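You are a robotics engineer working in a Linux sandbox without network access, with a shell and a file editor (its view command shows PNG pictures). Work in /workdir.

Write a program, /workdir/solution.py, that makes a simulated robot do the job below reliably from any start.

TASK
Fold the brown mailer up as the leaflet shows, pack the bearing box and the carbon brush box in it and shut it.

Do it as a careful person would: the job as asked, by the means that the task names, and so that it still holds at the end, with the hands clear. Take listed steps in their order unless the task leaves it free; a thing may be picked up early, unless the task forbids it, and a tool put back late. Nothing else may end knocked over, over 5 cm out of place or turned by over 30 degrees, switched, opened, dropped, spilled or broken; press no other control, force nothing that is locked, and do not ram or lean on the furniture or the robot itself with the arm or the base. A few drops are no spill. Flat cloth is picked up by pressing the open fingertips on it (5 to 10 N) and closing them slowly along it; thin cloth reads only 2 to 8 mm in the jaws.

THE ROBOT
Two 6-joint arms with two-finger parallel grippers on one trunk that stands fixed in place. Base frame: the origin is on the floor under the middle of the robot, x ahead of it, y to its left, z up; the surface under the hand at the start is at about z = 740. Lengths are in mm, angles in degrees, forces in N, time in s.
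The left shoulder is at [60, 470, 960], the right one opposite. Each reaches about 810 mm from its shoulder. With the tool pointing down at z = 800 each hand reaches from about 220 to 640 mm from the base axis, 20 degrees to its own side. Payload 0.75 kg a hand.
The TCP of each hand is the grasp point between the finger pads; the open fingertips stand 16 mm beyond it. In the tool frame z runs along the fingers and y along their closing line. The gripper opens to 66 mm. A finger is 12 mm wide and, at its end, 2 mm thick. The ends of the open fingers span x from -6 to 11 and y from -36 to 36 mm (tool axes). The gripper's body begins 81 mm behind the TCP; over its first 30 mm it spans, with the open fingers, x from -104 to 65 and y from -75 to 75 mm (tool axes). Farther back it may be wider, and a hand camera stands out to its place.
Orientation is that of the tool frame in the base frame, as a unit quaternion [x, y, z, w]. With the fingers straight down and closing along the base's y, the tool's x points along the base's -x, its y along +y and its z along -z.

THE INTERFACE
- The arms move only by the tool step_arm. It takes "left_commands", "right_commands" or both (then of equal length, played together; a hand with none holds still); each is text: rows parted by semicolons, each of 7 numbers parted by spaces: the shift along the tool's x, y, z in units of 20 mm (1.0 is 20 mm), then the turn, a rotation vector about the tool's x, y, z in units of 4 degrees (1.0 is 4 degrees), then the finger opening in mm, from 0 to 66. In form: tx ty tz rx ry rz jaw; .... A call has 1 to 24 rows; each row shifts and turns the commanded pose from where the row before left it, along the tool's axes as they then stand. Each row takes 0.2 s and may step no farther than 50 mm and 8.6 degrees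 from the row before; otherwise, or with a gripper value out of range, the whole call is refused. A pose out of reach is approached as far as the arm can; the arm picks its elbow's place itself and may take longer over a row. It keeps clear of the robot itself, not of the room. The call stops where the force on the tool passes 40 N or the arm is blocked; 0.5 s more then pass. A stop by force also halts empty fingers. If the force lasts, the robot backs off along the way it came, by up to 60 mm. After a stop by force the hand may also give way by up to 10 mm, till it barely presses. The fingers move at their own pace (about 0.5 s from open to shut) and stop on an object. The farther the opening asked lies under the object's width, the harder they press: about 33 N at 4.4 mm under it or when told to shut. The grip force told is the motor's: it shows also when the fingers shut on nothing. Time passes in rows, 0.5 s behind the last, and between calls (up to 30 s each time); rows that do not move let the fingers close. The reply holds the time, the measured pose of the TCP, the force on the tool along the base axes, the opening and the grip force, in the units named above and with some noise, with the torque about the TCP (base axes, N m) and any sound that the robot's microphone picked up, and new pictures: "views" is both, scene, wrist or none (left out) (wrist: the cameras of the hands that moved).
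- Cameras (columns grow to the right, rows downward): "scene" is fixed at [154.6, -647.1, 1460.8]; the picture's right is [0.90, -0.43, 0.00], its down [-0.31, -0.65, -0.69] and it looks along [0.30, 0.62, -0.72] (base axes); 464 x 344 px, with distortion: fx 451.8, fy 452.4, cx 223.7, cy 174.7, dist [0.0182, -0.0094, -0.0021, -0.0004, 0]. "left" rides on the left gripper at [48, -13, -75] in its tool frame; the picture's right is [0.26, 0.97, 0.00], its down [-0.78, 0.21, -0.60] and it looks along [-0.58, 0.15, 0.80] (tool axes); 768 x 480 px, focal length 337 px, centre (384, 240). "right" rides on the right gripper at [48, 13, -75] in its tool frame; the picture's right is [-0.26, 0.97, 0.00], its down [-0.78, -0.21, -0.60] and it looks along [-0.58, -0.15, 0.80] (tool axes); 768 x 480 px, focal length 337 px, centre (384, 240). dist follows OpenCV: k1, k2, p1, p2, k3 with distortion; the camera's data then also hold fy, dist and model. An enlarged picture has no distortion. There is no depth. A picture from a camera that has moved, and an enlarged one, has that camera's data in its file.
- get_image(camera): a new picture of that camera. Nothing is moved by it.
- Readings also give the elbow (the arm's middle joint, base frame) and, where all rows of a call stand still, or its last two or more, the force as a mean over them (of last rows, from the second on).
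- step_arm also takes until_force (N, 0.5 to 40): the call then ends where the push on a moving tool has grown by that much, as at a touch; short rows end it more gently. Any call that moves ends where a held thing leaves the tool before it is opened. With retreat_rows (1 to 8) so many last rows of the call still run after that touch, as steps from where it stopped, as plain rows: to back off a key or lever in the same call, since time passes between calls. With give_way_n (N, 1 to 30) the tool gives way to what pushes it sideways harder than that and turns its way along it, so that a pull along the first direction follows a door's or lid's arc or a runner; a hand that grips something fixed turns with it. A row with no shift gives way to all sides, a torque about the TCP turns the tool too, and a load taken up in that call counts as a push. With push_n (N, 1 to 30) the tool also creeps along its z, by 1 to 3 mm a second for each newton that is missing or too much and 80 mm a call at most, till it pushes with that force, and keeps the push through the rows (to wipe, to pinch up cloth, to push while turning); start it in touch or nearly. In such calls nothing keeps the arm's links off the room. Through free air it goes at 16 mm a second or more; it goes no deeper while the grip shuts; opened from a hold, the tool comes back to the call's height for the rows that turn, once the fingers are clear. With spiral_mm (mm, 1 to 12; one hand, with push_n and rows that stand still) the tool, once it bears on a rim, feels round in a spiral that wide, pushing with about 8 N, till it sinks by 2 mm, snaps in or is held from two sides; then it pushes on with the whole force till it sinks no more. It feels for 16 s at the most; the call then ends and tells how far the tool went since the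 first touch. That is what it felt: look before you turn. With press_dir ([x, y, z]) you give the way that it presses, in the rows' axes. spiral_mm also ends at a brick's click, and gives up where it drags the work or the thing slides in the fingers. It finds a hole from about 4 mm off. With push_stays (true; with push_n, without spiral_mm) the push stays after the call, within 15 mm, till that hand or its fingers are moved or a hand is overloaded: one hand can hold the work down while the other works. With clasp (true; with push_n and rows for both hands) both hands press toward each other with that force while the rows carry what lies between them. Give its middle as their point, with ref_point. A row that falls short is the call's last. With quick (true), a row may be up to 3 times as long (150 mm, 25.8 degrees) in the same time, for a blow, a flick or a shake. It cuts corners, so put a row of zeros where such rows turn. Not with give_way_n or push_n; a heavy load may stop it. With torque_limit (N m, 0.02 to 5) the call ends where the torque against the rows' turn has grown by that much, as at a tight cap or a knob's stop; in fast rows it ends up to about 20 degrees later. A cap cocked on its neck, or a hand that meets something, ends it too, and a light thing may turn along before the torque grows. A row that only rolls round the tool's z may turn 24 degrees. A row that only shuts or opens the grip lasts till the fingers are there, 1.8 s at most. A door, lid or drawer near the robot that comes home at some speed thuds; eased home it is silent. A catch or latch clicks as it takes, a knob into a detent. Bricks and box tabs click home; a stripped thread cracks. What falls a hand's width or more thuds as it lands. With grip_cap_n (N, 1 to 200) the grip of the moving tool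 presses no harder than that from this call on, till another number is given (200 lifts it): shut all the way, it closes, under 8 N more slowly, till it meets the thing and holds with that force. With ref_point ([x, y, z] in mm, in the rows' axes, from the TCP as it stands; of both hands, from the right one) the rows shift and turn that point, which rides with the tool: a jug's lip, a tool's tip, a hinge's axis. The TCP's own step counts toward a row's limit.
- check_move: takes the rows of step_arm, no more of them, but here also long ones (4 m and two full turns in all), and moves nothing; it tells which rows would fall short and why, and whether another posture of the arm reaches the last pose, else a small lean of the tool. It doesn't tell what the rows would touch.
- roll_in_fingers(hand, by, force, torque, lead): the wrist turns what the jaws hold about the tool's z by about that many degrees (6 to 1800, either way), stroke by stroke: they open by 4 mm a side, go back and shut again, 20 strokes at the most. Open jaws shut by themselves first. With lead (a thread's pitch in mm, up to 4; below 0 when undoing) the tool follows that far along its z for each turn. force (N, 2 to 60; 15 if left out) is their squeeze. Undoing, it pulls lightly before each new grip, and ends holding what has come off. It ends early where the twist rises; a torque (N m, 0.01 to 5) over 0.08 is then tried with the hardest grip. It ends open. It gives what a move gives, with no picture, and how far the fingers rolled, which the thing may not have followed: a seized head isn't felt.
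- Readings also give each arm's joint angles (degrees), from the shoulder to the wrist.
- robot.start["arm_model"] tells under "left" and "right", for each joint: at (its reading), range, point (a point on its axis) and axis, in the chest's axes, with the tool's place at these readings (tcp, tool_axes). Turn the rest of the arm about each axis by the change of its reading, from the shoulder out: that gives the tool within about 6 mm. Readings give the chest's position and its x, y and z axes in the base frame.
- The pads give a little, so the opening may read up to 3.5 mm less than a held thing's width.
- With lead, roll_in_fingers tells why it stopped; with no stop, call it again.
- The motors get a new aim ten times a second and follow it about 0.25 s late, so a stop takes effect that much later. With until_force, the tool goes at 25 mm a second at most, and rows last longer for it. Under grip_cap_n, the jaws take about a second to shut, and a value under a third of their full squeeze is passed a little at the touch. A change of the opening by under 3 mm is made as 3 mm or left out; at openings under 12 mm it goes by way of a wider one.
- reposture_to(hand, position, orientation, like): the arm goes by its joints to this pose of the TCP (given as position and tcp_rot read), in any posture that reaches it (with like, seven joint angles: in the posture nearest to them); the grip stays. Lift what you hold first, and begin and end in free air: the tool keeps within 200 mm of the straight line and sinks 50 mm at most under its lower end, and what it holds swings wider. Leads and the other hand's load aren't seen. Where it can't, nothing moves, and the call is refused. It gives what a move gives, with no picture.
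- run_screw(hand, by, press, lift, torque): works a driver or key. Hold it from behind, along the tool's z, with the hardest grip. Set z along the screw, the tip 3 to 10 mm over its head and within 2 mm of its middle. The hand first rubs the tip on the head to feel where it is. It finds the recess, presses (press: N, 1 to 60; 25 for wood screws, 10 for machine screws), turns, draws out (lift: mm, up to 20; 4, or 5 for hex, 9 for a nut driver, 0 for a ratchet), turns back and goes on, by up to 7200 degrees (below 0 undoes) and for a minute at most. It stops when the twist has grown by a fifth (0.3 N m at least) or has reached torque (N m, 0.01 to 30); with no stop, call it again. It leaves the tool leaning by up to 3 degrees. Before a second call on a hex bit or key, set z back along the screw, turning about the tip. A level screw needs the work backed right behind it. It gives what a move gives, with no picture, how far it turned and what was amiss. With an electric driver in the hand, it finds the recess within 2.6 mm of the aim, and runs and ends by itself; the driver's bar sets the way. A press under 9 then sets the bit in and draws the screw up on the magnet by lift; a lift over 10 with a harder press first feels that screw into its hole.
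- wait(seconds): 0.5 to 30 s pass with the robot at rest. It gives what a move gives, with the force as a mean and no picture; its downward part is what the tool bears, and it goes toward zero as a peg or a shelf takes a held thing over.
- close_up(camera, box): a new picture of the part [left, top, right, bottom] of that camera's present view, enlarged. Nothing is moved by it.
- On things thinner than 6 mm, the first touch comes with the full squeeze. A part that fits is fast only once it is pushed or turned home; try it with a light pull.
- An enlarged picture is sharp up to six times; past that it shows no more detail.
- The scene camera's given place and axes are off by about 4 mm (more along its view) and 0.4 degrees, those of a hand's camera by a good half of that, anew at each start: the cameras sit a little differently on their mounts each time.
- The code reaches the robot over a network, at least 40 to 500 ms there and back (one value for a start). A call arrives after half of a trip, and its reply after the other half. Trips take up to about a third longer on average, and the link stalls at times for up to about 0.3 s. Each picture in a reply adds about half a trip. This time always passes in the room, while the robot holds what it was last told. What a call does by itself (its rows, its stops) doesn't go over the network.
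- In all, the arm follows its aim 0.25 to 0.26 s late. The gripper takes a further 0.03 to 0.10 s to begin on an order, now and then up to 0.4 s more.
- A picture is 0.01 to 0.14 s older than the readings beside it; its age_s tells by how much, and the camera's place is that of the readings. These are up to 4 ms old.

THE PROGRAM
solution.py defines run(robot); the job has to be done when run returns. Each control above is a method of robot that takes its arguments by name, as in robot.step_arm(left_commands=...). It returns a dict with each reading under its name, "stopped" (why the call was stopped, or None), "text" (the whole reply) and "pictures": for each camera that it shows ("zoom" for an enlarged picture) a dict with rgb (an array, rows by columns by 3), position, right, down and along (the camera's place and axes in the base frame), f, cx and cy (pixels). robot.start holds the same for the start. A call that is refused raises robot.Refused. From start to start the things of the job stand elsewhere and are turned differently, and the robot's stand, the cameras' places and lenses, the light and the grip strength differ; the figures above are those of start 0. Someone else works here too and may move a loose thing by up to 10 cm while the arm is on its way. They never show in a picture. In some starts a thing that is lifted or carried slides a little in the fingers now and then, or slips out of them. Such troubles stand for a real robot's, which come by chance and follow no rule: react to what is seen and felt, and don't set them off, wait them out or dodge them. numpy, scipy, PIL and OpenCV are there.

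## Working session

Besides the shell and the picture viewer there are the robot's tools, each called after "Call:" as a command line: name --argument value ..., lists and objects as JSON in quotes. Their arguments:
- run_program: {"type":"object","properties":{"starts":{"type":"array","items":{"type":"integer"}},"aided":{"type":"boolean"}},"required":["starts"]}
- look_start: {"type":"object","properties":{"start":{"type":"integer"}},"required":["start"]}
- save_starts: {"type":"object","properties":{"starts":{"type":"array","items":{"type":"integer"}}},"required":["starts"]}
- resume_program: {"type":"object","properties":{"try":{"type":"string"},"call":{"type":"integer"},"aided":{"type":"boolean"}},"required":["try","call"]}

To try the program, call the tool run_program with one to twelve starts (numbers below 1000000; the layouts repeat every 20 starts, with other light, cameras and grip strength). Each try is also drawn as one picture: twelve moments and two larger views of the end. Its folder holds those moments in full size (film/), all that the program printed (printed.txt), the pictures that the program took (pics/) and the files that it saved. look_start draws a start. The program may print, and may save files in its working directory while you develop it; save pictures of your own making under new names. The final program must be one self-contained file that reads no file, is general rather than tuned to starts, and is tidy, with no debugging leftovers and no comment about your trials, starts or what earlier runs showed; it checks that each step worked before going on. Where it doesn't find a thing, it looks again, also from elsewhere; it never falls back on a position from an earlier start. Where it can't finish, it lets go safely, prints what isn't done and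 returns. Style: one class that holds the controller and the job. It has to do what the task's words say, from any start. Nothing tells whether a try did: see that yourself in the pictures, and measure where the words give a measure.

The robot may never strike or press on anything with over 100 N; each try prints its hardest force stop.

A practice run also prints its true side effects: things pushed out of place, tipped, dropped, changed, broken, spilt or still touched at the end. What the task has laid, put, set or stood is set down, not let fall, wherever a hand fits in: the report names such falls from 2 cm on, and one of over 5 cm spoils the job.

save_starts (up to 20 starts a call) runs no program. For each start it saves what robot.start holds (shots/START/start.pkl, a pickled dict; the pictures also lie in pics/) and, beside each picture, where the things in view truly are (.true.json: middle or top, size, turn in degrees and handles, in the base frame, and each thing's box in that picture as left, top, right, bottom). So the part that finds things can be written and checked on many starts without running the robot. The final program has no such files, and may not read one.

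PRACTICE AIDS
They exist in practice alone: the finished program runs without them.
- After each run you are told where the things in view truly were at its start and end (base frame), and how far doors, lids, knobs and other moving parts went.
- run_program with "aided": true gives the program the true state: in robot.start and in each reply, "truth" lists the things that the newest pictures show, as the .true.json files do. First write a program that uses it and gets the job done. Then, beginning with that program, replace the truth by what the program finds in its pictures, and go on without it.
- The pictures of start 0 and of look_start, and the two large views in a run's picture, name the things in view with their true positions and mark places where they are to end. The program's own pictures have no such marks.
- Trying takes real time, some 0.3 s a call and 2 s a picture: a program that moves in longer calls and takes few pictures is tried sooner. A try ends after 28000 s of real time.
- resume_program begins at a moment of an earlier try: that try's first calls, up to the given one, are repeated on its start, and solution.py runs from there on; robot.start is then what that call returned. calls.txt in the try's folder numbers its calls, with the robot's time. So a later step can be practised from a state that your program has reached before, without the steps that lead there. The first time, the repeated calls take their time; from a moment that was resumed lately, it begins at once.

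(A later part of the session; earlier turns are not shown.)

View /workdir/view/r096_a.png

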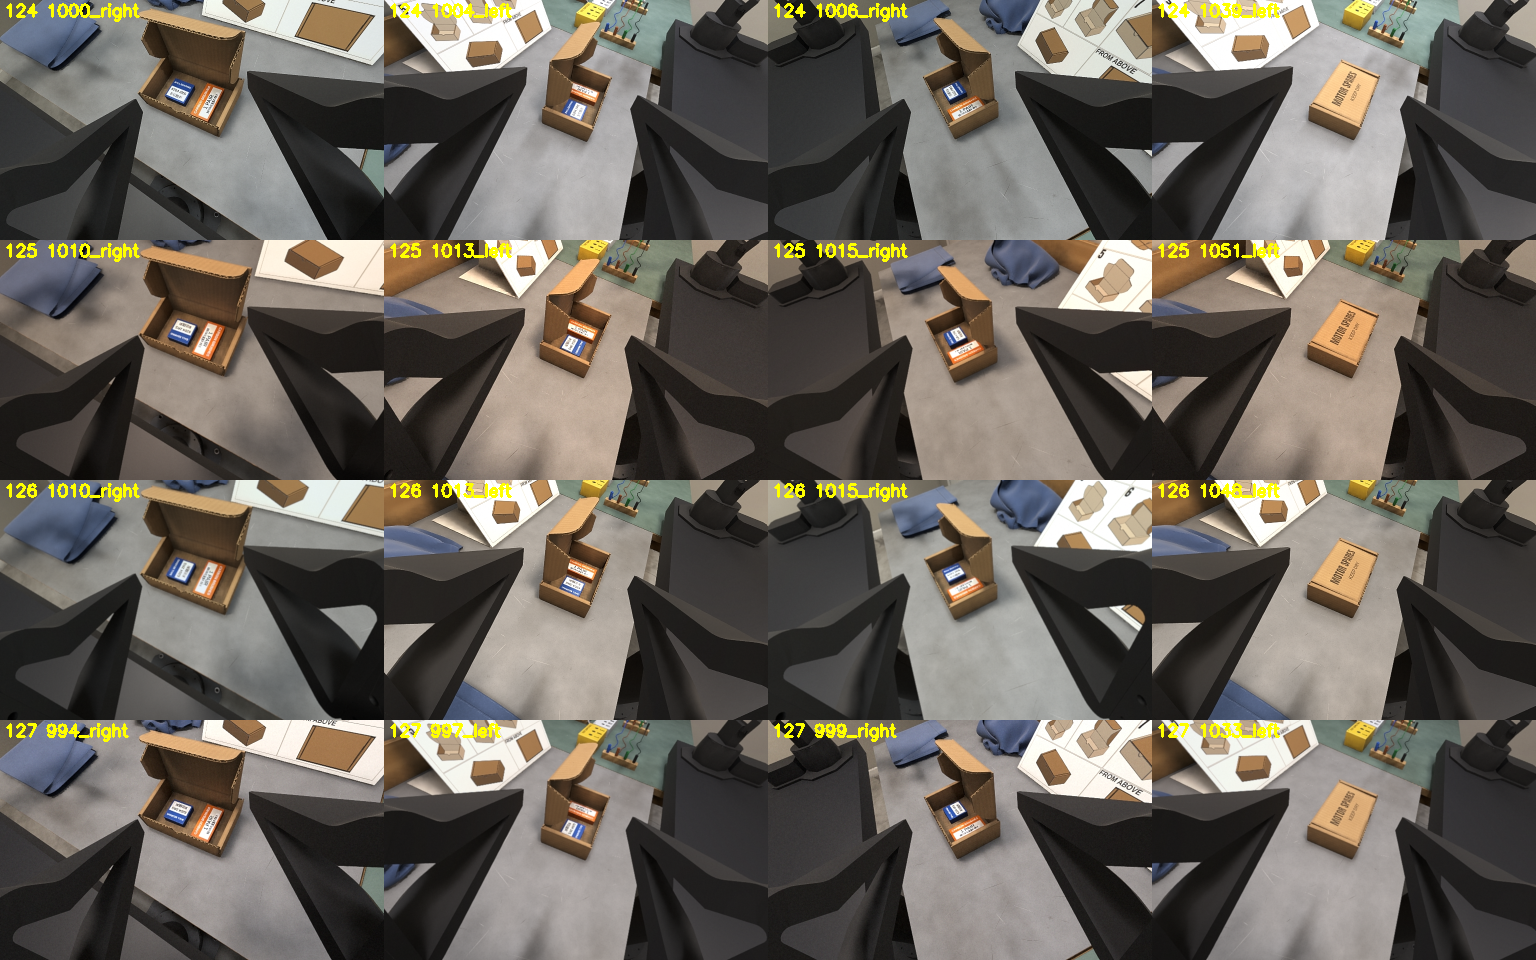

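View /workdir/view/r096_b.png

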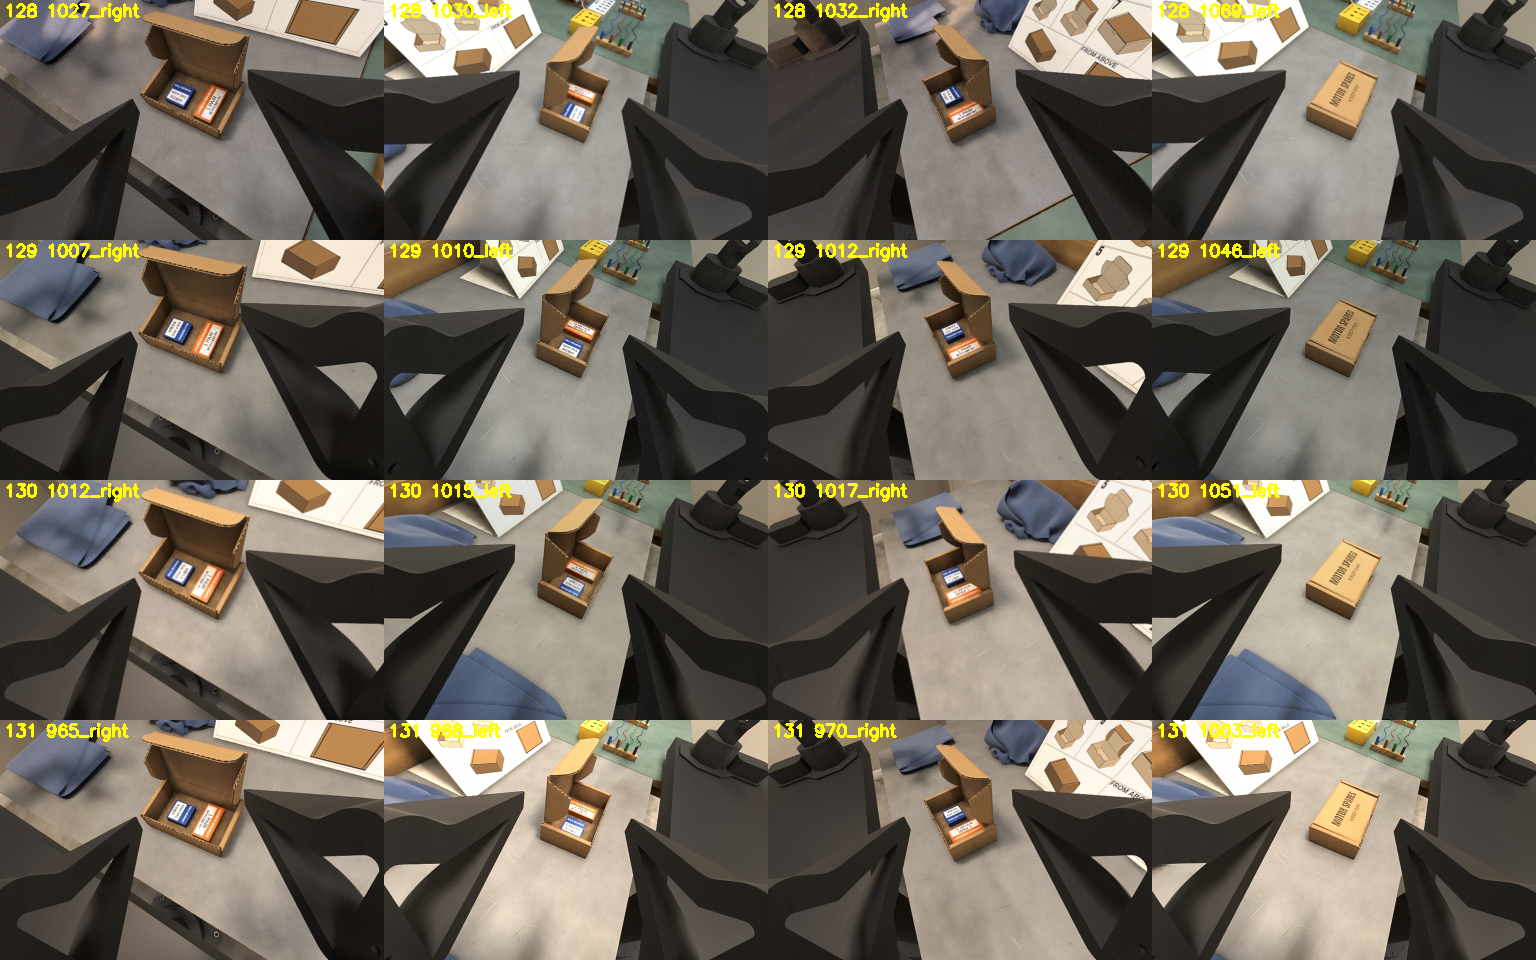

